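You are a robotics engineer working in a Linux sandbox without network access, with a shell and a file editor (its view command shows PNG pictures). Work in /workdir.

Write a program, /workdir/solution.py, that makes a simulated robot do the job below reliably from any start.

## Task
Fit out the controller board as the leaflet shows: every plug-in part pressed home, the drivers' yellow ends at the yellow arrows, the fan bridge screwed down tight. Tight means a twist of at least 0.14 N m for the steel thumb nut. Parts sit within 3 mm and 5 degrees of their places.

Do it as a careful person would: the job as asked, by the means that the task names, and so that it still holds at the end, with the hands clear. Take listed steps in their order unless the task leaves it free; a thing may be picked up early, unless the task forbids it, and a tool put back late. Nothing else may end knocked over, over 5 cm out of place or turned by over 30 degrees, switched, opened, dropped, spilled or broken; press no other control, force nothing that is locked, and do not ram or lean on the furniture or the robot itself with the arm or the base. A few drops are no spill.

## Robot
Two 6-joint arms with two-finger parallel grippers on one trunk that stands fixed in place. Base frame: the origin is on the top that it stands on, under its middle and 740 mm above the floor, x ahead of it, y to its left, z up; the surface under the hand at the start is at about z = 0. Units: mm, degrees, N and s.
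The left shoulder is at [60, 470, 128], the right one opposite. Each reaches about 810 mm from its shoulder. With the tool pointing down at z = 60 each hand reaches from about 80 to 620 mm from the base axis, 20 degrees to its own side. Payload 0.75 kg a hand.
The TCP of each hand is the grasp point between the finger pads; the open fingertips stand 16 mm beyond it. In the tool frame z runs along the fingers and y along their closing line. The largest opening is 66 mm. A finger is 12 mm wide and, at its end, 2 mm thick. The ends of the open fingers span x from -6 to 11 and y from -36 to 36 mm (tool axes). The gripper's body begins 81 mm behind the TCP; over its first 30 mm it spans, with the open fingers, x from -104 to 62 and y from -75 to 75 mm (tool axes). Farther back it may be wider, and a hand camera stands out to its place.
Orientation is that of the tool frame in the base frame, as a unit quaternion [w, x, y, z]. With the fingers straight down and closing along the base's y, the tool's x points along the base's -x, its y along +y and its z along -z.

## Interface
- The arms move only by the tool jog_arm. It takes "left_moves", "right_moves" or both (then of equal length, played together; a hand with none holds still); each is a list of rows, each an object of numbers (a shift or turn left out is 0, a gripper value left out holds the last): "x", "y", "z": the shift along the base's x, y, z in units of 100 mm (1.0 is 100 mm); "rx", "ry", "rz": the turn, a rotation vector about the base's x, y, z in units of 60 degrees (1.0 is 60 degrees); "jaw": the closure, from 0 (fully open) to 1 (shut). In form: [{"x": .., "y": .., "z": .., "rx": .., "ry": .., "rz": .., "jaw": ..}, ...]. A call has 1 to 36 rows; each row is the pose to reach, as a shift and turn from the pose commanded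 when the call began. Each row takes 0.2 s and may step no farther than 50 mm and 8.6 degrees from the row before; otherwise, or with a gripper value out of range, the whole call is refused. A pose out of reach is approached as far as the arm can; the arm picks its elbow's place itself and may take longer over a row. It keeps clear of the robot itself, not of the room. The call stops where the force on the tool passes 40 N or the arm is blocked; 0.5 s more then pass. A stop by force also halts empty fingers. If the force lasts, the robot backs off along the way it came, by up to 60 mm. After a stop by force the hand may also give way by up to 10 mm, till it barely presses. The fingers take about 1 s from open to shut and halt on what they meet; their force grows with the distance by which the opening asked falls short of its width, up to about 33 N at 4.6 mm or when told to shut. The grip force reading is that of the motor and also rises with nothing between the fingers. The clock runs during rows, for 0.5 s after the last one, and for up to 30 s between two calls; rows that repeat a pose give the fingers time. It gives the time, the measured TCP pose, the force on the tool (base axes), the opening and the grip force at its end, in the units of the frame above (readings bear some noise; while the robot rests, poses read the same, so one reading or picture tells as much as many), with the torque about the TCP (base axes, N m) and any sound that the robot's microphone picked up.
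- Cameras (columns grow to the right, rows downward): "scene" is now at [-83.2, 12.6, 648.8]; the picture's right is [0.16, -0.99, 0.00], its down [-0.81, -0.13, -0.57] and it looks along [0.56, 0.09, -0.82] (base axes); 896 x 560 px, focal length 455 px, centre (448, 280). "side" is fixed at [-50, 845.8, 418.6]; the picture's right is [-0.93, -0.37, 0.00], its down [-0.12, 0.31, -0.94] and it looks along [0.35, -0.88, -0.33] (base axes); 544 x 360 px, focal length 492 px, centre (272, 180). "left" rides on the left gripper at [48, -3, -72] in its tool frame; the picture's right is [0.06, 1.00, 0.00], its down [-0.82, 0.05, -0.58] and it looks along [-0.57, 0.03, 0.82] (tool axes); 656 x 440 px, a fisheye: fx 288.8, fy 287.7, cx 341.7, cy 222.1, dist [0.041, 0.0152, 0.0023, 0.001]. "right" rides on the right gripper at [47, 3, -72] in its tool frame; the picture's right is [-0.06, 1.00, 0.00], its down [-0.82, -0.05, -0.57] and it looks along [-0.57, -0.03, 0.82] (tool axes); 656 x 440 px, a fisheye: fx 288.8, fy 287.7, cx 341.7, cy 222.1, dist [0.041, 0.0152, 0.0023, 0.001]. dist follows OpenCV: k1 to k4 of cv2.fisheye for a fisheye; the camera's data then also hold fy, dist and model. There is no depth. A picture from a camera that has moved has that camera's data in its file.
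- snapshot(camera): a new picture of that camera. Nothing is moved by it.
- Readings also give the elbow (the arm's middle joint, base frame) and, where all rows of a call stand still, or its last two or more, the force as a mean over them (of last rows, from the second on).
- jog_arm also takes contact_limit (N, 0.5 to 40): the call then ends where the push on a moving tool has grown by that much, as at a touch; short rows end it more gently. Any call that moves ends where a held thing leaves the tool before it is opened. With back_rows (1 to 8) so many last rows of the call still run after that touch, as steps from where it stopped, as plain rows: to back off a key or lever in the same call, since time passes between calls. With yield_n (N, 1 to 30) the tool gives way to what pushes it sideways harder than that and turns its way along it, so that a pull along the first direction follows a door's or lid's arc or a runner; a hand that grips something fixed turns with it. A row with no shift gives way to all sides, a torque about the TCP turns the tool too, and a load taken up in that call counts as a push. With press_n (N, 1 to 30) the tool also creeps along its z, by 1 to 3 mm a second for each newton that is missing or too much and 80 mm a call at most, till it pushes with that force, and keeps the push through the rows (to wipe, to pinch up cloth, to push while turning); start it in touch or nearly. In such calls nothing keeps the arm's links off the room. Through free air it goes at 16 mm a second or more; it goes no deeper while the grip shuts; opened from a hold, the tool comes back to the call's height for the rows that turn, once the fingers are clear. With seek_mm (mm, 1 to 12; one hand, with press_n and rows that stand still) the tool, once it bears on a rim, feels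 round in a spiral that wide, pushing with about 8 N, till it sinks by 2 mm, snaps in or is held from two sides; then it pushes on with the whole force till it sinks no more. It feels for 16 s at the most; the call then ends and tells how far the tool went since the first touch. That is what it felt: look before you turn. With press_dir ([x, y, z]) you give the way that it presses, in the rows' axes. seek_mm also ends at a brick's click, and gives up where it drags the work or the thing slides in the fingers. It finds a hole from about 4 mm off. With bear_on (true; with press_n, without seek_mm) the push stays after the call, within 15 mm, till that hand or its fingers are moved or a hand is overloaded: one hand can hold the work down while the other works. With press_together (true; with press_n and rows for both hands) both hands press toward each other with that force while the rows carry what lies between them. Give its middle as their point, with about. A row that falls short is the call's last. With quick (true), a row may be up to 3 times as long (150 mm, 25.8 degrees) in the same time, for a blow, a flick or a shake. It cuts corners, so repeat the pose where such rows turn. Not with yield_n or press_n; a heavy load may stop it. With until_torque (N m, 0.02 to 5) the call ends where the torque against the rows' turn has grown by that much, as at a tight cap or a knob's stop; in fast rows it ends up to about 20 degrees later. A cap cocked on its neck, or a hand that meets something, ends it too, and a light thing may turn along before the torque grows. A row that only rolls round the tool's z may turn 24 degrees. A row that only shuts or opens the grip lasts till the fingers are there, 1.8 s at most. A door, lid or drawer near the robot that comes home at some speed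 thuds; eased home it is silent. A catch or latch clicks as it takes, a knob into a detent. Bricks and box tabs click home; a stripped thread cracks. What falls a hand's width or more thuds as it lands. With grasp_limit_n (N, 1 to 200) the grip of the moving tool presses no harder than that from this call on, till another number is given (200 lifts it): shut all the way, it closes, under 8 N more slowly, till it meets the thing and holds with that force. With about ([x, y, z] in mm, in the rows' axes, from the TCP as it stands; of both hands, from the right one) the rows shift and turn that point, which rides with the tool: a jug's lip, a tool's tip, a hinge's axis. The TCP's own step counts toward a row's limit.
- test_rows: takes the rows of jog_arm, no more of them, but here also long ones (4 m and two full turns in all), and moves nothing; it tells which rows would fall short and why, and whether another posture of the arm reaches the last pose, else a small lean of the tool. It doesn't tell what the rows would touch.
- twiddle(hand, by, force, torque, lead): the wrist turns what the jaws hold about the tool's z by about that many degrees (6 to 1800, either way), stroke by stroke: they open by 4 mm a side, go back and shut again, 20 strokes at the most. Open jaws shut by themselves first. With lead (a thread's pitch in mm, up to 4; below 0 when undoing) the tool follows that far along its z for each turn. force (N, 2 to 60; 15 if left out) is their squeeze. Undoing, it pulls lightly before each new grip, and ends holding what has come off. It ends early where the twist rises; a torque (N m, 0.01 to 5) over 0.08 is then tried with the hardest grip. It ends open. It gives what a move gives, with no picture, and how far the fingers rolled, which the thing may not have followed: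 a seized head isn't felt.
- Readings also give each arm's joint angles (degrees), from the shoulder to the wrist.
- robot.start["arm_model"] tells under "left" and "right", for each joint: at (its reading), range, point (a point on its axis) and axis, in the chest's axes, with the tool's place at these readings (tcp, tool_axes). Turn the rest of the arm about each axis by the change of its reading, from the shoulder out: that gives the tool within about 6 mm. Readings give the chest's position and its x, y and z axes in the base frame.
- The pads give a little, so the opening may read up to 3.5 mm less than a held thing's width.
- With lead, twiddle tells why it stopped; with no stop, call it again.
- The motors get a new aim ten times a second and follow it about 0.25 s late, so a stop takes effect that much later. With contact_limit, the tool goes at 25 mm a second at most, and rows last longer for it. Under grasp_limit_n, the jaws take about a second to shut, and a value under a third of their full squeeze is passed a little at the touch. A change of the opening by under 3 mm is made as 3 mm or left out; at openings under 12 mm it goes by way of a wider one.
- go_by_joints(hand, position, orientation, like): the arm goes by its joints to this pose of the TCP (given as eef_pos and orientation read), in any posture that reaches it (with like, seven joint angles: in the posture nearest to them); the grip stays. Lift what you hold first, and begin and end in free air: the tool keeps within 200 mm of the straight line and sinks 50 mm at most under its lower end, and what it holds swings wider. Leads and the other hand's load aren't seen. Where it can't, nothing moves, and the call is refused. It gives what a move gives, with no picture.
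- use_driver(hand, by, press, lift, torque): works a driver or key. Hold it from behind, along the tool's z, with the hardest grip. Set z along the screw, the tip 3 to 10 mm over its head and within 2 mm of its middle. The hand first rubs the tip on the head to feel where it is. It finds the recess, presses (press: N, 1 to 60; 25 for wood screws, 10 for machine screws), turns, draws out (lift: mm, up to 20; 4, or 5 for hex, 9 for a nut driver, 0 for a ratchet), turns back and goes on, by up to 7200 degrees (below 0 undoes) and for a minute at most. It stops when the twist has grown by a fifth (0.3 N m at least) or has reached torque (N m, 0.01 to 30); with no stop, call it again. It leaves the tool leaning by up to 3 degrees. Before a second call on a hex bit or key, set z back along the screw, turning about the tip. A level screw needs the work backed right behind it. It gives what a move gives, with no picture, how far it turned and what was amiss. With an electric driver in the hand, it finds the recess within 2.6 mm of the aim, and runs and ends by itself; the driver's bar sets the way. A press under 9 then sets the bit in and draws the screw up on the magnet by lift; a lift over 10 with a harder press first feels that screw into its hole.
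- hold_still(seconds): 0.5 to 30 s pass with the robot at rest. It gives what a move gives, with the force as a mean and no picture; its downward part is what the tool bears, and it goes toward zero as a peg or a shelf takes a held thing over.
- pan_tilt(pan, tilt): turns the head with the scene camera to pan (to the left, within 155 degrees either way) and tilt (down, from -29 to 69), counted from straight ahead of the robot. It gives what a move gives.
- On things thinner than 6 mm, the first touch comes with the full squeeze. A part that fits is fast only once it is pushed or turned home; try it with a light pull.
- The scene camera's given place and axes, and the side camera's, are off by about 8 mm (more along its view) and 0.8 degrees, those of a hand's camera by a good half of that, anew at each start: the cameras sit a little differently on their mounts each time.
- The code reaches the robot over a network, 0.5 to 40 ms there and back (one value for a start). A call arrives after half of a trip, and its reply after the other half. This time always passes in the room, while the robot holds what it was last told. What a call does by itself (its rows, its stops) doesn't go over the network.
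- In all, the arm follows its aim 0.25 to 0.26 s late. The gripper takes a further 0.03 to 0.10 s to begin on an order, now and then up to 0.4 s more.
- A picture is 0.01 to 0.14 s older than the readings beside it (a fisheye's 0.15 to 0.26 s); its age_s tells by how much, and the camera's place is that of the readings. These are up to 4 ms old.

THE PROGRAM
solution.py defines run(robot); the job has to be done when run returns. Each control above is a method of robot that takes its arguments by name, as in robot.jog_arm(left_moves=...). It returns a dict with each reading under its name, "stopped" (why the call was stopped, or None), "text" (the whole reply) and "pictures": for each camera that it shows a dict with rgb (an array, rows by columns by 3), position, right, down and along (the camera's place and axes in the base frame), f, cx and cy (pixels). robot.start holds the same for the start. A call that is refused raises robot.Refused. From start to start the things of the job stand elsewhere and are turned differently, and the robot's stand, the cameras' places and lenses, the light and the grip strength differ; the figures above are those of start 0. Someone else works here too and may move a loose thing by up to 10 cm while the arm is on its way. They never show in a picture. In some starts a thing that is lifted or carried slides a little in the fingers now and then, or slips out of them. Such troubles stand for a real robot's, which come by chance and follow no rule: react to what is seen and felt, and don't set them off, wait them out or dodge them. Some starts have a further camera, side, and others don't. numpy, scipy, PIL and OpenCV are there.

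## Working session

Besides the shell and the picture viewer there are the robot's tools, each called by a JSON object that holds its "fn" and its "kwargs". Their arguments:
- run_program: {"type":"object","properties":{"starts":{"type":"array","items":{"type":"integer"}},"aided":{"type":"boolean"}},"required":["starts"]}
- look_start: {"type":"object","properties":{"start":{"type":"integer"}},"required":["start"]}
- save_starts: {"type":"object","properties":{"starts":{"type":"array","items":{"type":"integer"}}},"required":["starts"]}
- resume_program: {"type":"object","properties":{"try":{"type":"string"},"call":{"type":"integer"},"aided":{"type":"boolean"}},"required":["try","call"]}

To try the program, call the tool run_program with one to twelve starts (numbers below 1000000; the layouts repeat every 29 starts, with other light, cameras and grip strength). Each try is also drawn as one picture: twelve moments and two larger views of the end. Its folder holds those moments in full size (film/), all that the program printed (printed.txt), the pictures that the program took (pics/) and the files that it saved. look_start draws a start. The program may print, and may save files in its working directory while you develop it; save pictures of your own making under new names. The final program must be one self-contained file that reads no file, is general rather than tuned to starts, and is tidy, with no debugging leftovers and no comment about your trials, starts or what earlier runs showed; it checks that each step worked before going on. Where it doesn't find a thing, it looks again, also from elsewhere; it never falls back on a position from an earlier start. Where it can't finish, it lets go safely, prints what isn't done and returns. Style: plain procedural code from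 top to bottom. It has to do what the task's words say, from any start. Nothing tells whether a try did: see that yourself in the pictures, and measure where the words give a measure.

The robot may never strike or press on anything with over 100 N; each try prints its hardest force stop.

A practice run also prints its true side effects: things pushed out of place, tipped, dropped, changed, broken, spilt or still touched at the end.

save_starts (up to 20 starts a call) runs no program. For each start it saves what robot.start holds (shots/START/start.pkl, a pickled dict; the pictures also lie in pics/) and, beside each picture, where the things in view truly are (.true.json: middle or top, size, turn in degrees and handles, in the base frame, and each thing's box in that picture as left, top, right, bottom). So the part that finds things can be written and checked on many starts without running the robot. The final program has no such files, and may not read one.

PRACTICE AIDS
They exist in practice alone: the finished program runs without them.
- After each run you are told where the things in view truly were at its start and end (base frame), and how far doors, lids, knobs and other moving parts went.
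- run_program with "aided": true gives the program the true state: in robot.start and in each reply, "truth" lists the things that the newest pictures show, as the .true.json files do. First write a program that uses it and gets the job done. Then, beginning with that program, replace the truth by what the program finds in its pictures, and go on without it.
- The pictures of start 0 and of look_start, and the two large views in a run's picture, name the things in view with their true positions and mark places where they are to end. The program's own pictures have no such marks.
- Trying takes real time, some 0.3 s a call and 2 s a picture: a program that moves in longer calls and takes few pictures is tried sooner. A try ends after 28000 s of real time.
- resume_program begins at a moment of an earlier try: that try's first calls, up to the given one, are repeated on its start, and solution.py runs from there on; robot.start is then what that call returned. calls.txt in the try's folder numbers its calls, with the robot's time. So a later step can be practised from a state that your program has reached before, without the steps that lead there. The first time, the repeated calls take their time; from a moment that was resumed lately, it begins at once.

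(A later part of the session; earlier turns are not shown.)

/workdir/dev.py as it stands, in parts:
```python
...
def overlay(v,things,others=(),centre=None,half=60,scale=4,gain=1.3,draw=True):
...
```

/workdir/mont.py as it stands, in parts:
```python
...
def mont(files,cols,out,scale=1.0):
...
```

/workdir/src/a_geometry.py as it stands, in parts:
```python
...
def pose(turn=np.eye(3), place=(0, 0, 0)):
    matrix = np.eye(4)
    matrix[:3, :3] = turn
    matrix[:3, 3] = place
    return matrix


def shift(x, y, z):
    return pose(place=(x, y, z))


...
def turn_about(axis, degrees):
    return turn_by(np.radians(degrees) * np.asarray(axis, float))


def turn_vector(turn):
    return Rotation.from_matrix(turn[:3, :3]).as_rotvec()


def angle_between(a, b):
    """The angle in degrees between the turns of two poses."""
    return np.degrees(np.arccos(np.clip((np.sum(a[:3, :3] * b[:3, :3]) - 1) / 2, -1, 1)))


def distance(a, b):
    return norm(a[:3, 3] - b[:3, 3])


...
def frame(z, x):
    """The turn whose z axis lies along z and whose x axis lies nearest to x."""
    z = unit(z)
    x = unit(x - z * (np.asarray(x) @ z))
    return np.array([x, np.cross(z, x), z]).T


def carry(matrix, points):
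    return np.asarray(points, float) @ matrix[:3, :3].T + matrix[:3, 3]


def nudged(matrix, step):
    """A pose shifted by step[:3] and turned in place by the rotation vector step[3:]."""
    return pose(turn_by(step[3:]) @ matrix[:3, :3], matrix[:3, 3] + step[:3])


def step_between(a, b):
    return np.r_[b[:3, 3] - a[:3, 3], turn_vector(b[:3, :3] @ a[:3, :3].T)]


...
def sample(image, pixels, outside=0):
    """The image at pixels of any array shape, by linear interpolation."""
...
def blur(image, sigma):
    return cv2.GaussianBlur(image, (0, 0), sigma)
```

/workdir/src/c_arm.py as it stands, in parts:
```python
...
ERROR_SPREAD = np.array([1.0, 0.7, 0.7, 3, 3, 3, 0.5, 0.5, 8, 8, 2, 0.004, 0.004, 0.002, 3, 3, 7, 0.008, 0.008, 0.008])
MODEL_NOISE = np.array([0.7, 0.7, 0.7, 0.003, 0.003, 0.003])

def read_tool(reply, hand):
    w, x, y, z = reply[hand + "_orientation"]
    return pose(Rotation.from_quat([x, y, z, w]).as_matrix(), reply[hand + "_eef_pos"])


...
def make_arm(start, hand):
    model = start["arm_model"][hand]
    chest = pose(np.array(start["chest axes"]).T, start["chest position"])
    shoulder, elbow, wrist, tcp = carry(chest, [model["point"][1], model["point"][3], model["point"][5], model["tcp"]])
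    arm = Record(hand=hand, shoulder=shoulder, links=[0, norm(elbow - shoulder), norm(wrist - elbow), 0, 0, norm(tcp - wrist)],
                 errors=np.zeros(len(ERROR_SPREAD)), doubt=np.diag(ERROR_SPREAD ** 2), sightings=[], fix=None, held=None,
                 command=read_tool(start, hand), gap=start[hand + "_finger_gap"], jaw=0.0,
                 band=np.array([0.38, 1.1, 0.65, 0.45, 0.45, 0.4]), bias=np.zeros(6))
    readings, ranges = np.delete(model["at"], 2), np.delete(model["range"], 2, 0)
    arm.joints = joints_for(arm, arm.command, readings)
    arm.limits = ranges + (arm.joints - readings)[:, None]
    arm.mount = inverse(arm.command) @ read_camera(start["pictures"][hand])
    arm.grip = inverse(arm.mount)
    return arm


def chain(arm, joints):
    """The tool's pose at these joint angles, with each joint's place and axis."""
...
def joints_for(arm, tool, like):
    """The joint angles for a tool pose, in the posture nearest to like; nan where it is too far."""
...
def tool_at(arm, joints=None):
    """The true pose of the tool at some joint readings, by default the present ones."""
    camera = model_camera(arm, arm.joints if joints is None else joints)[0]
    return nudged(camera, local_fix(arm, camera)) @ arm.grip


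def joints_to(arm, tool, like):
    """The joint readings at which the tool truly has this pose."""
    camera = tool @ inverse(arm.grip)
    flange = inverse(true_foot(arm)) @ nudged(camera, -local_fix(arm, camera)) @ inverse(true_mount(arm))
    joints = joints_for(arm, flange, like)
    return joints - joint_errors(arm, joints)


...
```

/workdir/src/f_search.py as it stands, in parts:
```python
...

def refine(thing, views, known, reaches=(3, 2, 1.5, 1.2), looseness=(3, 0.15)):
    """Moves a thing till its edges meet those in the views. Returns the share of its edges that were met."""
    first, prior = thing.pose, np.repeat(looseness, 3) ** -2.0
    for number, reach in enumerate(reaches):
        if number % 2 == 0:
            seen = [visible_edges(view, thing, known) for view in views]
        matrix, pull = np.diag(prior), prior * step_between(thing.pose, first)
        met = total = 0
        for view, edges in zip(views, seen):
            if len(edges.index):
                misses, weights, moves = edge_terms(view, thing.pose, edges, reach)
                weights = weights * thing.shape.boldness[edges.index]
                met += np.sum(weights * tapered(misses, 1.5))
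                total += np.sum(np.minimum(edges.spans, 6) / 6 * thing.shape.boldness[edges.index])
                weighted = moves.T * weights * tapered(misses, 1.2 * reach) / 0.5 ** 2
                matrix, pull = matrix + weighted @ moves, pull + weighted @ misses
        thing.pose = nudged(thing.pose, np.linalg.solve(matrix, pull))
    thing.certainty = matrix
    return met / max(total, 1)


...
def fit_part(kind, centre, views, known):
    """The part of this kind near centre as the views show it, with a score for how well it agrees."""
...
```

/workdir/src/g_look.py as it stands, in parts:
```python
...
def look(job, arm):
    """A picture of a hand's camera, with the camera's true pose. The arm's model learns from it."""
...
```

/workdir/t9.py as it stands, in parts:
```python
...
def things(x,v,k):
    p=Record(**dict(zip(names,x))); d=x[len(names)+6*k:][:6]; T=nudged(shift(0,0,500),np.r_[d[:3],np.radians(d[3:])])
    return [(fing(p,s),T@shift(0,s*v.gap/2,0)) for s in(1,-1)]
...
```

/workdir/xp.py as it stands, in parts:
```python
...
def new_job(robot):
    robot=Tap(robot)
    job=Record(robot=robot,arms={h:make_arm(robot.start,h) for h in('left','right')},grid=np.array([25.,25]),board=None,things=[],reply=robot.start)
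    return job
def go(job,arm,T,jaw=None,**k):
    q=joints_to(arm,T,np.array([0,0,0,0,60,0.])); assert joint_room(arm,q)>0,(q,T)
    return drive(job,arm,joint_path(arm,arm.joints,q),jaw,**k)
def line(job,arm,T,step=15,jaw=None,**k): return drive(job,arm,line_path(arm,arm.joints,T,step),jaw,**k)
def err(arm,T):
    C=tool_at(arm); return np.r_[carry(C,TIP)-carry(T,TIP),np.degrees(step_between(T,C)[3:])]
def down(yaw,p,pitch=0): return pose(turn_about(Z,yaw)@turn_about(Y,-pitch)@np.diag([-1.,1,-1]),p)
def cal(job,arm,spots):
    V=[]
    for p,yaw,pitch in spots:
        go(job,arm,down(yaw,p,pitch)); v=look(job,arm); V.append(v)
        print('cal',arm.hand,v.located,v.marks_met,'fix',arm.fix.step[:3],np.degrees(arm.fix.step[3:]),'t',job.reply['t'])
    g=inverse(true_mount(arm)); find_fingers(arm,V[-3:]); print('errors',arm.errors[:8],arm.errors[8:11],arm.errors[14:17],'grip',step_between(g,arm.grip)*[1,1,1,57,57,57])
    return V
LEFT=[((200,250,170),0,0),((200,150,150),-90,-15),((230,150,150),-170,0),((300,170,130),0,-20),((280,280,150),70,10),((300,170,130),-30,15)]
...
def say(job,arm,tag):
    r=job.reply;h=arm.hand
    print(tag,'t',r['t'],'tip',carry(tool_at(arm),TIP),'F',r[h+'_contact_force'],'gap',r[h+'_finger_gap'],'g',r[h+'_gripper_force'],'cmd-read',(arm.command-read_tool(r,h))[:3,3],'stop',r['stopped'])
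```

```bash
cd /workdir; cat > src/h_move.py <<'E'


# ---------------------------------------------------------------- moving the arms

TIP = np.array([3.2, 0, 16.3])
ROW_MM, ROW_DEGREES, ROW_COUNT = 46, 8.2, 36


def take_reply(job, reply):
    job.reply = reply
    for arm in job.arms.values():
        arm.joints = joints_for(arm, read_tool(reply, arm.hand), arm.joints)
        arm.gap = reply[arm.hand + "_finger_gap"]
    return reply


def between(first, last, share):
    return nudged(first, share * step_between(first, last))


def play(job, arm, commands, jaw=None, **options):
    """Sends commanded poses as rows, split where they step too far. Returns the last reply."""
    poses = [arm.command]
    for command in commands:
        first = poses[-1]
        count = int(max(distance(first, command) / ROW_MM, angle_between(first, command) / ROW_DEGREES)) + 1
        poses += [between(first, command, k / count) for k in range(1, count + 1)]
    arm.jaw = arm.jaw if jaw is None else jaw
    for first in range(1, len(poses), ROW_COUNT):
        batch = poses[first:first + ROW_COUNT]
        steps = [step_between(arm.command, command) / np.repeat([100, np.radians(60)], 3) for command in batch]
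        rows = [dict(zip(("x", "y", "z", "rx", "ry", "rz"), step.tolist())) for step in steps]
        if jaw is not None:
            rows[0]["jaw"] = float(jaw)
        reply = take_reply(job, job.robot.jog_arm(**{arm.hand + "_moves": rows}, **options))
        arm.command = batch[-1]
        if reply["stopped"] or "press_n" in options:
            arm.command, arm.in_step = resting_command(arm), False
            break
    return reply


def resting_command(arm):
    """The command at which the joints have no pull to leave their places."""
    return chain(arm, arm.joints + arm.leads[:, 0])[0]


def get_in_step(job, arm):
    """Makes the robot's commanded pose a known one again; a stop or a push leaves it unknown."""
    command = resting_command(arm)
    x, y, z, w = Rotation.from_matrix(command[:3, :3]).as_quat()
    take_reply(job, job.robot.go_by_joints(hand=arm.hand, position=command[:3, 3].tolist(), orientation=[w, x, y, z],
                                           like=list(job.reply[arm.hand + "_joint angles"])))
    arm.command, arm.in_step = command, True


def learn_leads(arm, first, wanted, sides):
    """Updates, for each joint, how far it sags and how far friction holds it back."""
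    for joint, side in enumerate(sides):
        doubt = arm.lead_doubts[joint]
        doubt += np.diag([0.3, 0.1]) ** 2 * min(1, 0.01 + np.abs(wanted - first).max() / 90) * FRICTION[joint]
        if side:
            along = np.array([1, side])
            gain = doubt @ along / (along @ doubt @ along + 0.08 ** 2)
            arm.leads[joint] += gain * np.clip(wanted[joint] - arm.joints[joint], -1, 1)
            doubt -= np.outer(gain, along @ doubt)


def drive(job, arm, path, jaw=None, holds=2, relax=True, **options):
    """Takes the joints along a path of readings, aiming each past its friction, and lets them rest at the end."""
    first = arm.joints
    aims, last, sides = [], first, np.zeros(6)
    for joints in path:
        moved = np.abs(joints - last) > 0.025
        sides, last = np.where(moved, np.sign(joints - last), sides), np.where(moved, joints, last)
        aims.append(joints + arm.leads[:, 0] + sides * arm.leads[:, 1])
    aims += aims[-1:] * holds + [path[-1] + arm.leads[:, 0]] * relax
    reply = play(job, arm, [chain(arm, aim)[0] for aim in aims], jaw, **options)
    if arm.in_step and holds:
        LOG.append((arm.hand, first, path[-1], path[-2] if len(path) > 1 else first, sides, arm.leads.copy(), arm.joints.copy(), job.reply["t"]))
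        learn_leads(arm, first, path[-1], sides)
    return reply

LOG = []


def joint_path(arm, first, last):
    """Joint readings from first to last, so close that each is one row from the next."""
    fine = first + np.linspace(0, 1, 13)[:, None] * (last - first)
    tools = [chain(arm, joints)[0] for joints in fine]
    worst = max(max(distance(a, b) / ROW_MM, angle_between(a, b) / ROW_DEGREES) for a, b in zip(tools, tools[1:]))
    count = int(12 * worst / 0.92) + 1
    return [first + (last - first) * k / count for k in range(1, count + 1)]


def line_path(arm, joints, tool, step):
    """Joint readings that take the tool straight from where it is at joints to a pose."""
    first, path = tool_at(arm, joints), [joints]
    count = int(max(distance(first, tool) / step, angle_between(first, tool) / 7)) + 1
    for k in range(1, count + 1):
        path.append(joints_to(arm, between(first, tool, k / count), path[-1]))
    return path[1:]


def tip_miss(arm, tool):
    return carry(tool_at(arm), TIP) - carry(tool, TIP)


def settle(job, arm, tool, within, tries=4):
    """Brings the fingertips to a pose to within so many mm, by small corrections."""
    for _ in range(tries):
        if norm(tip_miss(arm, tool)) < within and angle_between(tool_at(arm), tool) < 0.5 + within / 2:
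            break
        drive(job, arm, line_path(arm, arm.joints, tool, 6))


def viewing_pose(arm, target, reach, heading, slope, raised=15):
    """The tool pose at which the camera sees target from this far, raised degrees above the picture's middle.

    It looks toward heading (degrees about z), slope degrees away from straight down."""
    ahead = turn_about(Z, heading) @ X
    sight = np.sin(np.radians(slope)) * ahead - np.cos(np.radians(slope)) * Z
    turn = frame(sight, np.cross(Z, ahead)) @ turn_about(X, -raised)
    return pose(turn, target - reach * sight) @ arm.grip
E
python - <<'E'
import re
p='/workdir/src/c_arm.py'; s=open(p).read()
s=s.replace("""                 band=np.array([0.38, 1.1, 0.65, 0.45, 0.45, 0.4]), bias=np.zeros(6))""","""                 in_step=False, leads=np.c_[[0, -0.5, -0.4, 0, -0.1, 0], FRICTION],
                 lead_doubts=np.array([np.diag([0.5, 0.3]) ** 2 * friction for friction in FRICTION]))""")
s=s.replace("MODEL_NOISE = np","FRICTION = np.array([0.2, 1.0, 0.42, 0.4, 0.28, 0.3])\nMODEL_NOISE = np")
open(p,'w').write(s)
p='/workdir/src/f_search.py'; s=open(p).read()
s=s.replace("""def refine(thing, views, known, reaches=(3, 2, 1.5, 1.2), looseness=(3, 0.15)):""","""def refine(thing, views, known, reaches=(3, 2, 1.5, 1.2), prior=np.diag(np.repeat([3, 0.15], 3) ** -2.0)):""")
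s=s.replace("""    first, prior = thing.pose, np.repeat(looseness, 3) ** -2.0
""","""    first = thing.pose
""").replace("matrix, pull = np.diag(prior), prior * step_between(thing.pose, first)","matrix, pull = prior, prior @ step_between(thing.pose, first)")
open(p,'w').write(s)
E
cat >> xp.py <<'E'
def truth(job,name): return [o for o in job.robot.truth if o['name']==name]
def thing(kind,P): return Record(kind=kind,shape=SHAPES[kind],pose=P)
def jaw_for(gap): return 1-gap/66
def show(name,ims,cols=3): cv2.imwrite('/workdir/v/'+name+'.png',mont(ims,cols))
def txt(r): return [l for l in r['text'].split('\n') if not (':' in l and l.split(':')[0] in r) and 'allow a turn' not in l]
def held_prior(tool,lin=(2,.3,2),rot=(.02,.15,.02)):
    B=np.kron(np.eye(2),tool[:3,:3]); return B@np.diag(np.r_[lin,rot]**-2.)@B.T
def pp(P): return '%s %s'%(P[:3,3],np.degrees(turn_vector(P)))
E
cat mont.py; cat > solution.py <<'E'
import sys; sys.path.insert(0,'/workdir')
from xp import *
def run(robot):
    job=new_job(robot); L=job.arms['left']; T0=list(job.robot.truth)
    get_in_step(job,L); print('t',job.reply['t'])
    cal(job,L,LEFT); B=shift(284.76,169.76,0); job.board=thing('board',B)
    h=[o for o in T0 if o['name']=='driver holder'][0]; H=thing('driver holder',pose(turn_about(Z,h['yaw']+90),[*h['centre'][:2],0])); job.things=[H]
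    ims=[]; ds=[o for o in T0 if o['name']=='stepper driver' and o['tilt']<3]
    for n,o in enumerate(ds[:3]):
        c=np.array(o['centre'],float); V=[]
        for hd in (-20,40):
            go(job,L,viewing_pose(L,c,135,hd,20),jaw=jaw_for(30)); V.append(look(job,L))
        refine(H,V,[]); D=fit_part('driver',c,V,[H])[0]; print('driver',pp(D.pose),D.met,o)
        flip=1 if D.pose[0,0]>0 else -1
        G=pose(np.diag([-1.,1,-1]),[0,0,0]); G[:3,3]=np.array([2.45,0,7])-G[:3,:3]@TIP   # tool in part frame
        T=D.pose@G
        go(job,L,shift(0,0,25)@T,jaw=jaw_for(24)); print('arrive',err(L,shift(0,0,25)@T))
        settle(job,L,shift(0,0,14)@T,1.0); v=look(job,L); refine(D,V+[v],[H]); T=D.pose@G; ims.append(overlay(v,[D],[H],carry(D.pose,[0,0,10]),70,3))
        settle(job,L,shift(0,0,14)@T,0.6); print('hover',err(L,shift(0,0,14)@T))
        line(job,L,T,step=5); print('down',err(L,T)); settle(job,L,T,0.6); print('down',err(L,T))
        r=play(job,L,[L.command],jaw=1.); say(job,L,'shut'); T1=tool_at(L); inh=inverse(T1)@D.pose
        for dz in (4,10,30): line(job,L,shift(0,0,dz)@T1,step=4 if dz<20 else 10); say(job,L,'lift'); print(txt(job.reply))
        v=look(job,L); D.pose=v.tool@inh; m=refine(D,[v],[H],prior=held_prior(v.tool)); print('held',m,pp(inh),'->',pp(inverse(v.tool)@D.pose)); inh=inverse(v.tool)@D.pose
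        ims.append(overlay(v,[D],[H],carry(D.pose,[0,0,10]),70,3))
        S=B@shift(*DRIVER_SOCKETS[n],SOCKET_TOP); T=S@inverse(inh)
        line(job,L,shift(0,0,50)@tool_at(L),step=30); go(job,L,shift(0,0,75)@T); line(job,L,shift(0,0,12)@T,step=12); print('arrive',err(L,shift(0,0,12)@T))
        L.held=D; D.pose=tool_at(L)@inh
        for k in range(2):
            D.pose=tool_at(L)@inh; v=look(job,L); D.pose=v.tool@inh; m=refine(D,[v],[job.board],prior=held_prior(v.tool)); inh=inverse(v.tool)@D.pose; T=S@inverse(inh)
            print('held',m,pp(inh),'part',pp(inverse(S)@D.pose),v.located)
            settle(job,L,shift(0,0,9)@T,0.4); print('hover',err(L,shift(0,0,9)@T))
        ims.append(overlay(v,[D,job.board],[],carry(D.pose,[0,0,0]),70,3))
        if n==1: settle(job,L,shift(1.5,1,9)@T,0.4)
        if n==2: settle(job,L,shift(-1,-2,9)@T,0.4)
        r=play(job,L,[L.command]*10,press_n=15.,seek_mm=4.); say(job,L,'seek'); print(txt(r),err(L,T))
        D.pose=tool_at(L)@inh; v=look(job,L); D.pose=v.tool@inh; m=refine(D,[v],[job.board],prior=held_prior(v.tool)); print('part',m,pp(inverse(S)@D.pose),pp(inverse(v.tool)@D.pose))
        ims.append(overlay(v,[D,job.board],[],carry(D.pose,[0,0,0]),70,3))
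        r=play(job,L,[L.command],jaw=jaw_for(21)); say(job,L,'open'); L.held=None
        line(job,L,shift(0,0,25)@tool_at(L),step=6); get_in_step(job,L); v=look(job,L); m=refine(D,[v],[job.board]); print('part',m,pp(inverse(S)@D.pose)); 
        print([ (o['centre'],o['yaw'],o['tilt']) for o in truth(job,'stepper driver')])
        ims.append(overlay(v,[D,job.board],[],carry(D.pose,[0,0,0]),70,3)); show('e1',ims,5); job.things.append(D)
        line(job,L,shift(0,0,50)@tool_at(L),step=30)
    pickle.dump(LOG,open('/workdir/data/log1.pkl','wb'))
E
```

```text
import sys,cv2,numpy as np
def mont(files,cols,out,scale=1.0):
    ims=[cv2.imread(f) if isinstance(f,str) else f for f in files]
    ims=[cv2.resize(i,None,fx=scale,fy=scale,interpolation=cv2.INTER_CUBIC if scale>1 else cv2.INTER_AREA) for i in ims]
    h=max(i.shape[0] for i in ims);w=max(i.shape[1] for i in ims)
    rows=(len(ims)+cols-1)//cols
    o=np.zeros((rows*h,cols*w,3),np.uint8)
    for k,i in enumerate(ims):
        o[k//cols*h:k//cols*h+i.shape[0],k%cols*w:k%cols*w+i.shape[1]]=i
    cv2.imwrite(out,o)
if __name__=='__main__':
    mont(sys.argv[4:],int(sys.argv[2]),sys.argv[1],float(sys.argv[3]))
```

{"fn": "run_program", "kwargs": {"starts": [16], "aided": true}}

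```text
start 16: the program crashed; ended at 73 s after 46 calls; force stops 0; side effects: none; picture: runs/011_start16/film.png
truly, at the start (base frame, mm): fan bridge middle [393.0, 214.0, 22.0], turned -68.0 degrees; stepper driver middle [297.0, 378.0, 18.0], turned -88.0 degrees; stepper driver middle [95.0, 266.0, 12.0], turned 146.0 degrees; stepper driver middle [347.0, 380.0, 18.0], turned -88.0 degrees; stepper driver middle [348.0, 328.0, 18.0], turned -88.0 degrees; red fuse middle [175.0, 308.0, 3.0], turned -61.0 degrees; blue fuse middle [160.0, 199.0, 3.0], turned 50.0 degrees; grey relay middle [165.0, 119.0, 8.0], turned 85.0 degrees; memory stick middle [234.0, -18.0, 28.0], turned -95.0 degrees; green terminal plug middle [164.0, 14.0, 9.0], turned -24.0 degrees; orange terminal plug middle [201.0, -100.0, 6.0], turned -26.0 degrees; black terminal plug middle [322.0, 1.0, 18.0], turned -95.0 degrees; steel thumb nut middle [417.0, 417.0, 7.0], turned -82.0 degrees; steel thumb nut middle [202.0, 190.0, 7.0], turned -48.0 degrees; driver holder middle [298.0, 352.0, 6.0], turned -88.0 degrees; yellow towel middle [247.0, -194.0, 19.0], its own corners [[304.0, -247.0, 1.0], [344.0, -173.0, 1.0], [125.0, -161.0, 1.0], [178.0, -324.0, 1.0]], 27% lying open
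truly, at the end (base frame, mm): fan bridge middle [393.0, 214.0, 22.0], turned -68.0 degrees; stepper driver middle [321.0, 218.0, 28.0], turned -91.0 degrees; stepper driver middle [95.0, 266.0, 12.0], turned 146.0 degrees; stepper driver middle [346.0, 380.0, 18.0], turned -88.0 degrees; stepper driver middle [348.0, 328.0, 18.0], turned -88.0 degrees; red fuse middle [175.0, 308.0, 3.0], turned -61.0 degrees; blue fuse middle [160.0, 199.0, 3.0], turned 50.0 degrees; grey relay middle [165.0, 119.0, 8.0], turned 85.0 degrees; memory stick middle [234.0, -18.0, 28.0], turned -95.0 degrees; green terminal plug middle [164.0, 14.0, 9.0], turned -24.0 degrees; orange terminal plug middle [201.0, -100.0, 6.0], turned -26.0 degrees; black terminal plug middle [322.0, 1.0, 18.0], turned -95.0 degrees; steel thumb nut middle [417.0, 417.0, 7.0], turned -82.0 degrees; steel thumb nut middle [202.0, 190.0, 7.0], turned -48.0 degrees; bridge rest middle [438.0, 178.0, 6.0], turned -88.0 degrees; driver holder middle [297.0, 352.0, 6.0], turned -88.0 degrees
[ 1.2  -1.07  1.12 -0.26 -0.11 -0.16]
down [ 0.16 -0.56 -0.69 -0.06  0.01  0.06]
shut t 47.5 tip [299.36 377.7   18.43] F [1.1, -0.4, -0.3] gap 11.7 g 24.8 cmd-read [ 2.81 -0.18  4.45] stop None
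lift t 49.0 tip [299.19 378.1   21.1 ] F [0.6, -0.8, -2.7] gap 11.7 g 24.9 cmd-read [ 2.99 -0.97  5.28] stop None
[]
lift t 50.6 tip [298.46 378.12  27.41] F [0.7, -0.1, 0.0] gap 11.7 g 25.0 cmd-read [ 3.67 -0.99  5.45] stop None
[]
lift t 52.3 tip [298.27 377.96  46.83] F [1.6, -0.8, -0.9] gap 11.7 g 24.7 cmd-read [ 3.75 -0.85  6.46] stop None
[]
held 0.5166086682581215 [ 5.79  0.57 22.61] [ -0.1  179.98  -0.09] -> [ 6.14  0.1  22.4 ] [  -0.02 -179.36   -0.18]
arrive [ 1.85  0.98  1.34 -0.18 -0.13 -0.09]
held 0.5300680005886883 [ 6.62  0.05 21.11] [   0.29 -179.84   -0.15] part [ 1.86  0.85 14.4 ] [-0.13 -0.57 -0.29] True
hover [-0.3  -0.13 -0.22  0.08  0.12 -0.26]
held 0.5349781349670649 [ 6.65 -0.   21.05] [   0.46 -179.75   -0.4 ] part [ 0.13 -0.    8.64] [ 0.06  0.15 -0.32] True
hover [ 0.14 -0.03 -0.37  0.06  0.15 -0.32]
seek t 69.0 tip [324.17 217.8   28.03] F [-0.1, -1.4, 4.2] gap 11.9 g 24.8 cmd-read [ 2.62 -2.44  6.23] stop stopped in row 10 (left hand): it sank and bears again, or is held from two sides; the commanded pose is now the measured one
[] [-0.02  0.04  1.27 -1.84  0.27 -0.92]
part 0.5952234252096693 [-0.54  0.09  1.93] [-1.15  2.19 -0.84] [ 7.11  0.08 20.47] [   0.49 -178.      0.42]
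open t 70.1 tip [324.12 217.82  28.17] F [-0.4, -0.8, 0.6] gap 20.9 g 0.0 cmd-read [ 2.62 -2.54  6.23] stop None
part 0.6729714713328947 [-0.58  0.1   2.41] [-1.24  1.43 -0.82]
[([321.0, 218.0, 28.0], -91.0, 2), ([95.0, 266.0, 12.0], 146.0, 180), ([346.0, 380.0, 18.0], -88.0, 0), ([348.0, 328.0, 18.0], -88.0, 0)]
Traceback (most recent call last):
  File "solution.py", line 41, in run
    ims.append(overlay(v,[D,job.board],[],carry(D.pose,[0,0,0]),70,3)); show('e1',ims,5); job.things.append(D)
                                                                        ~~~~^^^^^^^^^^^^
  File "/workdir/xp.py", line 38, in show
    def show(name,ims,cols=3): cv2.imwrite('/workdir/v/'+name+'.png',mont(ims,cols))
                                                                     ~~~~^^^^^^^^^^
TypeError: mont() missing 1 required positional argument: 'out'
```

```bash
cd /workdir; sed -i "s|def show(name,ims,cols=3): .*|def show(name,ims,cols=3,scale=1.0): mont(ims,cols,'/workdir/v/'+name+'.png',scale)|" xp.py; head -22 runs/011_start16/printed.txt; cat runs/011_start16/calls.txt | cut -c1-150 | tail -32; sed -i 's/print(\[ (o\[.centre.\],o\[.yaw.\],o\[.tilt.\]) for o in truth(job,.stepper driver.)\])/print([o for o in truth(job,"stepper driver") if o["centre"][2]>22])/' solution.py
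```

```text
t 1.2
cal left True (np.int64(167), 179) fix [-0.04 -0.    0.04] [-0.   -0.01 -0.01] t 3.6
cal left True (np.int64(213), 217) fix [ 0.02 -0.02 -0.05] [-0.   -0.05 -0.04] t 7.4
cal left True (np.int64(196), 203) fix [ 0.05  0.16 -0.22] [-0.05  0.01 -0.01] t 10.9
cal left True (np.int64(118), 121) fix [ 0.06  0.22 -0.29] [0.01 0.05 0.06] t 16.9
cal left True (np.int64(116), 126) fix [-0.23 -0.09 -0.13] [ 0.03 -0.07 -0.07] t 20.3
cal left True (np.int64(170), 171) fix [-0.4  -0.17  0.02] [-0.05  0.07 -0.08] t 24.3
errors [ 0.58 -0.04  0.03 -0.83 -2.11 -1.66 -0.04 -0.  ] [-6.28  0.59  0.32] [ 0.33  2.07 -7.49] grip [-0.19  0.12 -0.37  0.15 -0.34  0.63]
driver [296.9  378.21  12.  ] [ 0.1  -1.06  1.6 ] 0.6498797397400298 {'name': 'stepper driver', 'centre': [297.0, 378.0, 18.0], 'size': [15.0, 20.0, 23.0], 'yaw': -88.0, 'tilt': 0, 'foot_top_z': [6.0, 29.0]}
arrive [ 2.06 -1.89  1.65 -0.22 -0.41 -0.5 ]
hover [ 0.02  0.33 -0.09  0.09  0.12 -0.24]
down [ 1.2  -1.07  1.12 -0.26 -0.11 -0.16]
down [ 0.16 -0.56 -0.69 -0.06  0.01  0.06]
shut t 47.5 tip [299.36 377.7   18.43] F [1.1, -0.4, -0.3] gap 11.7 g 24.8 cmd-read [ 2.81 -0.18  4.45] stop None
lift t 49.0 tip [299.19 378.1   21.1 ] F [0.6, -0.8, -2.7] gap 11.7 g 24.9 cmd-read [ 2.99 -0.97  5.28] stop None
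[]
lift t 50.6 tip [298.46 378.12  27.41] F [0.7, -0.1, 0.0] gap 11.7 g 25.0 cmd-read [ 3.67 -0.99  5.45] stop None
[]
lift t 52.3 tip [298.27 377.96  46.83] F [1.6, -0.8, -0.9] gap 11.7 g 24.7 cmd-read [ 3.75 -0.85  6.46] stop None
[]
held 0.5166086682581215 [ 5.79  0.57 22.61] [ -0.1  179.98  -0.09] -> [ 6.14  0.1  22.4 ] [  -0.02 -179.36   -0.18]
arrive [ 1.85  0.98  1.34 -0.18 -0.13 -0.09]
15 26.8 s snapshot
16 29.6 s jog_arm
17 29.6 s snapshot
18 32.7 s jog_arm
19 34.4 s jog_arm
20 35.7 s jog_arm
21 37.0 s jog_arm
22 37.0 s snapshot
23 38.4 s jog_arm
24 39.7 s jog_arm
25 41.4 s jog_arm
26 42.7 s jog_arm
27 44.0 s jog_arm
28 45.3 s jog_arm
29 46.6 s jog_arm
30 47.5 s jog_arm
31 49.0 s jog_arm
32 50.6 s jog_arm
33 52.3 s jog_arm
34 52.3 s snapshot
35 53.9 s jog_arm
36 56.0 s jog_arm
37 58.3 s jog_arm
38 58.3 s snapshot
39 59.7 s jog_arm
40 59.7 s snapshot
41 69.0 s jog_arm
42 69.0 s snapshot
43 70.1 s jog_arm
44 72.2 s jog_arm
45 72.9 s go_by_joints
46 72.9 s snapshot
```

{"fn": "run_program", "kwargs": {"starts": [16], "aided": true}}

```text
start 16: the program ran to its end; ended at 211 s after 135 calls; force stops 0; side effects: none; picture: runs/012_start16/film.png
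truly, at the start (base frame, mm): fan bridge middle [393.0, 214.0, 22.0], turned -68.0 degrees; stepper driver middle [297.0, 378.0, 18.0], turned -88.0 degrees; stepper driver middle [95.0, 266.0, 12.0], turned 146.0 degrees; stepper driver middle [347.0, 380.0, 18.0], turned -88.0 degrees; stepper driver middle [348.0, 328.0, 18.0], turned -88.0 degrees; red fuse middle [175.0, 308.0, 3.0], turned -61.0 degrees; blue fuse middle [160.0, 199.0, 3.0], turned 50.0 degrees; grey relay middle [165.0, 119.0, 8.0], turned 85.0 degrees; memory stick middle [234.0, -18.0, 28.0], turned -95.0 degrees; green terminal plug middle [164.0, 14.0, 9.0], turned -24.0 degrees; orange terminal plug middle [201.0, -100.0, 6.0], turned -26.0 degrees; black terminal plug middle [322.0, 1.0, 18.0], turned -95.0 degrees; steel thumb nut middle [417.0, 417.0, 7.0], turned -82.0 degrees; steel thumb nut middle [202.0, 190.0, 7.0], turned -48.0 degrees; driver holder middle [298.0, 352.0, 6.0], turned -88.0 degrees; yellow towel middle [247.0, -194.0, 19.0], its own corners [[304.0, -247.0, 1.0], [344.0, -173.0, 1.0], [125.0, -161.0, 1.0], [178.0, -324.0, 1.0]], 27% lying open
truly, at the end (base frame, mm): fan bridge middle [393.0, 214.0, 22.0], turned -68.0 degrees; stepper driver middle [321.0, 218.0, 28.0], turned -90.0 degrees; stepper driver middle [95.0, 266.0, 12.0], turned 146.0 degrees; stepper driver middle [321.0, 186.0, 28.0], turned -90.0 degrees; stepper driver middle [322.0, 154.0, 31.0], turned -90.0 degrees; red fuse middle [175.0, 308.0, 3.0], turned -61.0 degrees; blue fuse middle [160.0, 199.0, 3.0], turned 50.0 degrees; grey relay middle [165.0, 119.0, 8.0], turned 85.0 degrees; memory stick middle [234.0, -18.0, 28.0], turned -95.0 degrees; green terminal plug middle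 [164.0, 14.0, 9.0], turned -24.0 degrees; orange terminal plug middle [201.0, -100.0, 6.0], turned -26.0 degrees; black terminal plug middle [322.0, 1.0, 18.0], turned -95.0 degrees; steel thumb nut middle [417.0, 417.0, 7.0], turned -82.0 degrees; steel thumb nut middle [202.0, 190.0, 7.0], turned -48.0 degrees; bridge rest middle [438.0, 178.0, 6.0], turned -88.0 degrees; plug holder middle [258.0, 6.0, 8.0], turned -95.0 degrees
'tilt': 1, 'foot_top_z': [16.0, 40.0]}, {'name': 'stepper driver', 'centre': [321.0, 186.0, 28.0], 'size': [15.0, 20.0, 23.0], 'yaw': -90.0, 'tilt': 1, 'foot_top_z': [17.0, 40.0]}]
driver [346.63 328.56  11.93] [-0.02 -0.52  2.05] 0.6197324843407649 {'name': 'stepper driver', 'centre': [348.0, 328.0, 18.0], 'size': [15.0, 20.0, 23.0], 'yaw': -88.0, 'tilt': 0, 'foot_top_z': [6.0, 29.0]}
arrive [-0.61 -0.51 -0.86  0.08  0.26  0.07]
hover [-0.09  0.57  0.21  0.03 -0.13 -0.04]
down [-0.46  0.48 -0.03  0.11 -0.   -0.07]
down [-0.22  0.3   0.25  0.11  0.22 -0.07]
shut t 160.2 tip [348.23 328.37  19.16] F [1.5, -0.2, -0.5] gap 11.7 g 25.2 cmd-read [ 3.18 -0.75  6.31] stop None
lift t 161.8 tip [348.01 328.62  23.46] F [1.1, -0.5, -1.4] gap 11.7 g 24.3 cmd-read [ 2.38 -1.34  6.12] stop None
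[]
lift t 163.3 tip [347.59 328.89  28.17] F [-1.1, -0.6, -1.7] gap 11.7 g 24.8 cmd-read [ 2.72 -1.57  7.32] stop None
[]
lift t 165.0 tip [346.74 329.11  48.11] F [1.0, -1.0, -0.3] gap 11.7 g 25.2 cmd-read [ 3.35 -1.79  7.75] stop None
[]
held 0.49024016420350247 [ 4.84  0.41 23.46] [  0.28 179.67  -0.16] -> [ 5.48  0.06 22.61] [  0.26 179.56   0.45]
arrive [ 1.33 -1.06 -2.18  0.18  0.08 -0.17]
held 0.5195575150547991 [ 5.82  0.02 21.97] [ -0.15 179.45   0.35] part [ 1.29 -1.34 10.39] [ 0.2   0.1  -0.45] True
hover [ 0.18 -1.27  0.31 -0.09 -0.08 -0.13]
held 0.5159381118811519 [ 5.75  0.01 21.96] [ -0.21 179.27   0.39] part [ 0.61 -0.47  9.27] [ 0.12 -0.2  -0.21] True
hover [-1.27  0.03  0.18  0.18 -0.12 -0.36]
seek t 204.5 tip [323.12 153.93  31.64] F [-1.6, 1.9, -1.7] gap 11.9 g 24.8 cmd-read [ 1.98 -2.41  9.32] stop stopped in row 10 (left hand): it sank and bears again, or is held from two sides; the commanded pose is now the measured one
[] [-0.25  0.19  4.01 -0.03  1.11 -0.23]
part 0.5760940976797255 [-0.05 -0.03  4.22] [0.56 2.29 0.16] [ 6.17  0.13 21.31] [  -0.3  -179.48    0.6 ]
open t 206.0 tip [323.5  153.52  31.42] F [-1.4, 0.8, 0.0] gap 20.9 g 0.0 cmd-read [ 1.98 -2.21  9.22] stop None
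part 0.6905017618996809 [-0.43 -0.19  5.88] [ 0.25  2.37 -0.38]
[{'name': 'stepper driver', 'centre': [321.0, 218.0, 28.0], 'size': [15.0, 20.0, 23.0], 'yaw': -90.0, 'tilt': 1, 'foot_top_z': [16.0, 40.0]}, {'name': 'stepper driver', 'centre': [321.0, 186.0, 28.0], 'size': [15.0, 20.0, 23.0], 'yaw': -90.0, 'tilt': 1, 'foot_top_z': [17.0, 40.0]}, {'name': 'stepper driver', 'centre': [322.0, 154.0, 31.0], 'size': [15.0, 20.0, 23.0], 'yaw': -90.0, 'tilt': 2, 'foot_top_z': [19.0, 43.0]}]
```

```bash
cd /workdir; grep -E "^(seek|part|\[\] |hover|held|open)" runs/012_start16/printed.txt | cut -c1-220 | head -32
```

```text
hover [-0.13  0.    0.09 -0.02  0.03 -0.08]
held 0.4281930057400966 [ 5.48  0.37 23.38] [ -0.18 179.96  -0.25] -> [ 6.28  0.07 22.24] [ -0.73 178.61   0.29]
held 0.5227423497160952 [ 6.81 -0.01 21.81] [ -1.2 179.3   0.6] part [ 0.94  0.47 12.13] [-0.33  0.47 -0.26] True
hover [ 0.13  0.44 -0.18  0.14 -0.06  0.22]
held 0.5345704756585475 [ 6.84  0.02 21.83] [ -0.87 179.75   0.46] part [0.26 0.72 8.8 ] [0.38 0.34 0.47] True
hover [-0.11 -0.01 -1.25  0.1   0.19  0.2 ]
seek t 77.5 tip [324.3  218.19  28.56] F [0.2, -0.6, 4.6] gap 11.9 g 25.1 cmd-read [ 2.56 -2.32  8.43] stop stopped in row 10 (left hand): it sank and bears again, or is held from two sides; the commanded pose is now the
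[] [-0.13  0.44  1.04 -1.46 -0.09 -0.27]
part 0.5776112820365183 [-0.42  0.05  1.81] [-1.04  0.71  0.06] [ 7.23  0.06 21.3 ] [   0.41 -179.56    0.19]
open t 78.6 tip [324.54 218.56  29.08] F [0.4, 0.3, -0.6] gap 20.9 g 0.0 cmd-read [ 1.96 -3.12  8.33] stop None
part 0.692587722488243 [-0.59 -0.    2.49] [-1.3   0.38 -0.18]
hover [-0.35 -0.34 -0.74  0.01  0.04  0.01]
held 0.530890647680638 [ 5.52 -0.31 23.23] [  -0.23 -179.93   -0.17] -> [ 6.   -0.01 22.49] [   0.8  -179.71   -0.61]
held 0.534278837749689 [ 6.3   0.01 21.6 ] [ -0.47 179.64   0.38] part [-0.25 -0.49 13.57] [ 0.25 -0.49  0.37] True
hover [0.38 0.6  0.05 0.11 0.16 0.08]
held 0.5090771943145156 [ 6.37 -0.32 21.67] [ -1.37 179.72   2.58] part [0.98 0.92 9.02] [-1.25  0.22 -0.49] True
hover [ 0.14  0.24  0.17  0.17 -0.15  0.14]
seek t 136.5 tip [323.55 185.34  29.28] F [-0.2, -0.4, 2.8] gap 11.7 g 24.7 cmd-read [ 2.58 -2.42  8.68] stop stopped in row 10 (left hand): it sank and bears again, or is held from two sides; the commanded pose is now t
[] [-0.4  -0.63  1.91 -1.52 -0.88 -0.7 ]
part 0.5884919805714751 [-0.18 -0.12  2.2 ] [ 0.16  0.23 -0.32] [ 6.67  0.01 21.32] [   0.91 -179.12   -0.23]
open t 137.6 tip [323.11 185.09  29.16] F [0.1, -0.8, 0.2] gap 20.7 g 0.0 cmd-read [ 2.88 -2.22  8.68] stop None
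part 0.6765503884049638 [-0.31 -0.14  2.59] [ 0.17  0.46 -0.1 ]
hover [-0.09  0.57  0.21  0.03 -0.13 -0.04]
held 0.49024016420350247 [ 4.84  0.41 23.46] [  0.28 179.67  -0.16] -> [ 5.48  0.06 22.61] [  0.26 179.56   0.45]
held 0.5195575150547991 [ 5.82  0.02 21.97] [ -0.15 179.45   0.35] part [ 1.29 -1.34 10.39] [ 0.2   0.1  -0.45] True
hover [ 0.18 -1.27  0.31 -0.09 -0.08 -0.13]
held 0.5159381118811519 [ 5.75  0.01 21.96] [ -0.21 179.27   0.39] part [ 0.61 -0.47  9.27] [ 0.12 -0.2  -0.21] True
hover [-1.27  0.03  0.18  0.18 -0.12 -0.36]
seek t 204.5 tip [323.12 153.93  31.64] F [-1.6, 1.9, -1.7] gap 11.9 g 24.8 cmd-read [ 1.98 -2.41  9.32] stop stopped in row 10 (left hand): it sank and bears again, or is held from two sides; the commanded pose is now t
[] [-0.25  0.19  4.01 -0.03  1.11 -0.23]
part 0.5760940976797255 [-0.05 -0.03  4.22] [0.56 2.29 0.16] [ 6.17  0.13 21.31] [  -0.3  -179.48    0.6 ]
open t 206.0 tip [323.5  153.52  31.42] F [-1.4, 0.8, 0.0] gap 20.9 g 0.0 cmd-read [ 1.98 -2.21  9.22] stop None
```

View /workdir/v/e1.png

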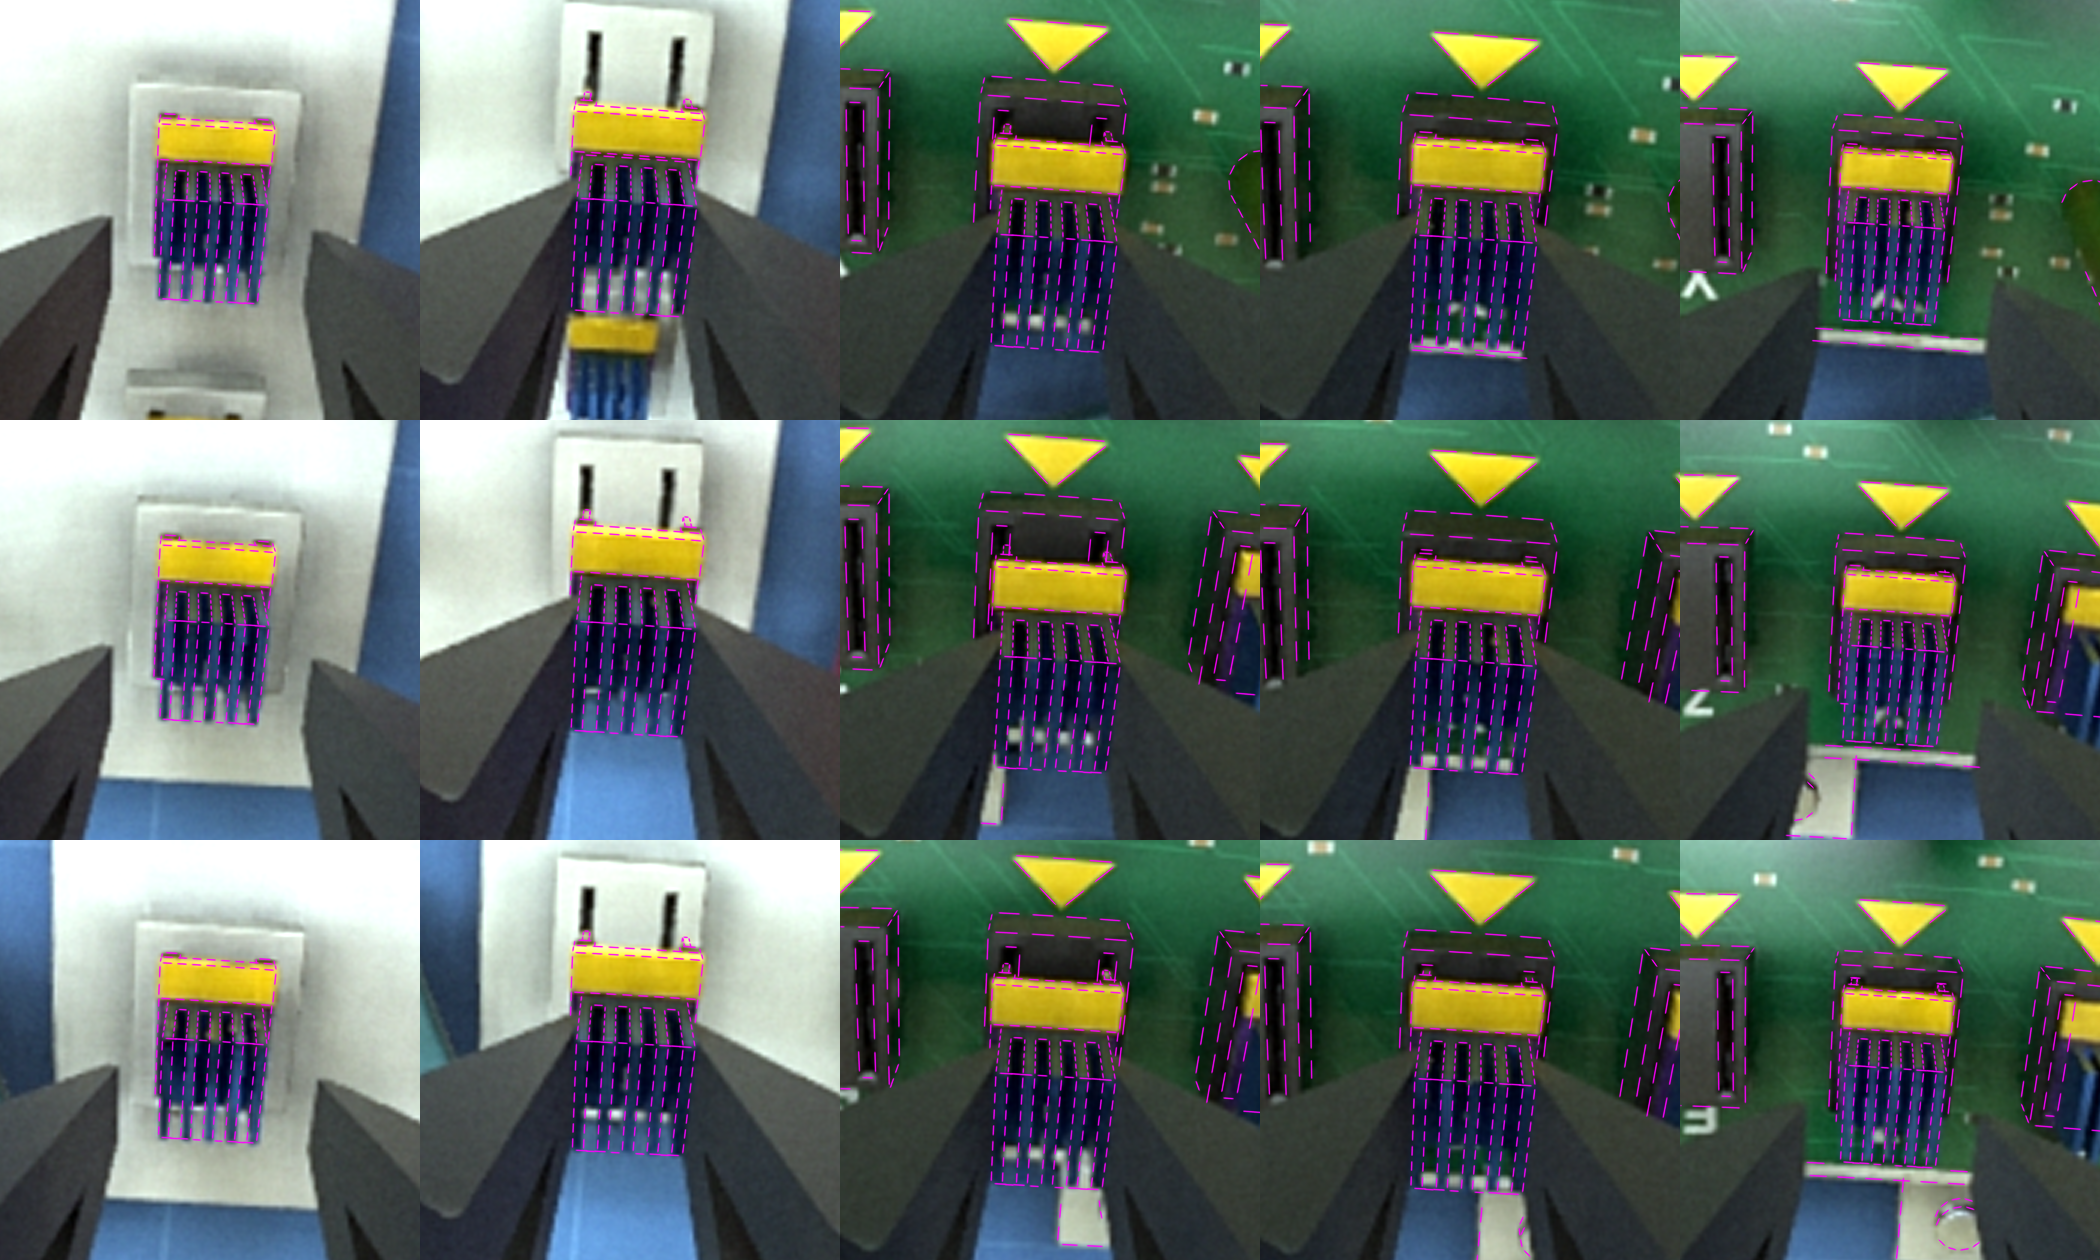

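```bash
cd /workdir; ls runs/012_start16/pics | head -5; cat > t11.py <<'E'
from dev import *
import json
for f in ['runs/012_start16/pics','runs/010_start1/pics']+sorted(glob.glob('runs/00[5-9]*/pics')):
    fs=sorted(glob.glob(f+'/*left.png'))[1:12]; P=[]
    for n in fs:
        im=cv2.imread(n).astype(np.float32)[...,1]; b=blur(im,1.0); gx=cv2.Sobel(b,5,1,0)/8; gy=cv2.Sobel(b,5,0,1)/8; g=np.hypot(gx,gy)
        ys,xs=np.nonzero((g>18)&(g>=cv2.dilate(g,np.ones((3,3)))-3)); k=(np.hypot(xs-340,ys-220)<170); xs,ys=xs[k],ys[k]
        d=np.c_[gx[ys,xs],gy[ys,xs]]/g[ys,xs,None]; s=np.arange(-28,29)/4
        pr=sample(im,np.c_[xs,ys][:,None]+s[:,None]*d[:,None])
        lo,hi=pr[:,:8].mean(1),pr[:,-8:].mean(1); ok=(pr[:,:10].std(1)<3)&(pr[:,-10:].std(1)<3)&(hi>2.5*lo)&(hi<240)
        for p,a,c in zip(pr[ok],lo[ok],hi[ok]):
            q=(p-a)/(c-a); i=np.argmax(q>.5); x0=s[i-1]+(.5-q[i-1])/(q[i]-q[i-1])/4; P.append(np.interp(np.arange(-8,9)/2+x0,s,q))
    if P: m=np.mean(P,0); print(f,len(P),m,'\n   asym',(m+m[::-1]-1)[:8])
E
python t11.py
```

```text
000_left.json
000_left.png
000_right.json
000_right.png
000_scene.json
runs/012_start16/pics 4354 [-0.   -0.   -0.   -0.01 -0.01  0.    0.08  0.24  0.5   0.77  0.94  1.02  1.05  1.04  1.04  1.03  1.02] 
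   asym [0.02 0.03 0.03 0.03 0.03 0.03 0.02 0.01]
runs/010_start1/pics 5884 [0.01 0.01 0.01 0.01 0.01 0.03 0.1  0.25 0.5  0.76 0.93 1.02 1.05 1.05 1.04 1.03 1.02] 
   asym [0.03 0.04 0.06 0.06 0.06 0.05 0.03 0.01]
runs/005_start1/pics 5427 [0.01 0.01 0.01 0.01 0.01 0.02 0.09 0.25 0.5  0.75 0.91 0.98 1.   1.   1.   1.   1.  ] 
   asym [ 0.01  0.01  0.01  0.01  0.01  0.    0.   -0.  ]
runs/007_start1/pics 5728 [0.   0.01 0.01 0.01 0.01 0.03 0.1  0.25 0.5  0.75 0.91 0.99 1.   1.   1.   1.   1.  ] 
   asym [0.   0.   0.01 0.01 0.02 0.02 0.01 0.  ]
runs/008_start1/pics 5300 [ 0.    0.    0.   -0.   -0.01 -0.    0.07  0.23  0.5   0.78  0.95  1.03  1.05  1.04  1.03  1.02  1.01] 
   asym [0.01 0.02 0.03 0.04 0.04 0.03 0.02 0.  ]
runs/008_start12/pics 6792 [-0.   -0.   -0.   -0.    0.01  0.04  0.14  0.29  0.5   0.71  0.87  0.97  1.01  1.02  1.02  1.01  1.01] 
   asym [0.01 0.01 0.02 0.02 0.01 0.01 0.01 0.  ]
runs/008_start34/pics 5867 [ 0.    0.    0.   -0.   -0.01 -0.    0.06  0.22  0.5   0.79  0.96  1.03  1.05  1.04  1.03  1.02  1.01] 
   asym [0.01 0.02 0.03 0.03 0.04 0.03 0.02 0.  ]
runs/009_start15/pics 5618 [ 0.01  0.01  0.01  0.   -0.01 -0.01  0.05  0.21  0.5   0.79  0.95  1.01  1.02  1.01  1.01  1.01  1.01] 
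   asym [ 0.02  0.02  0.02  0.01  0.01  0.   -0.   -0.  ]
```

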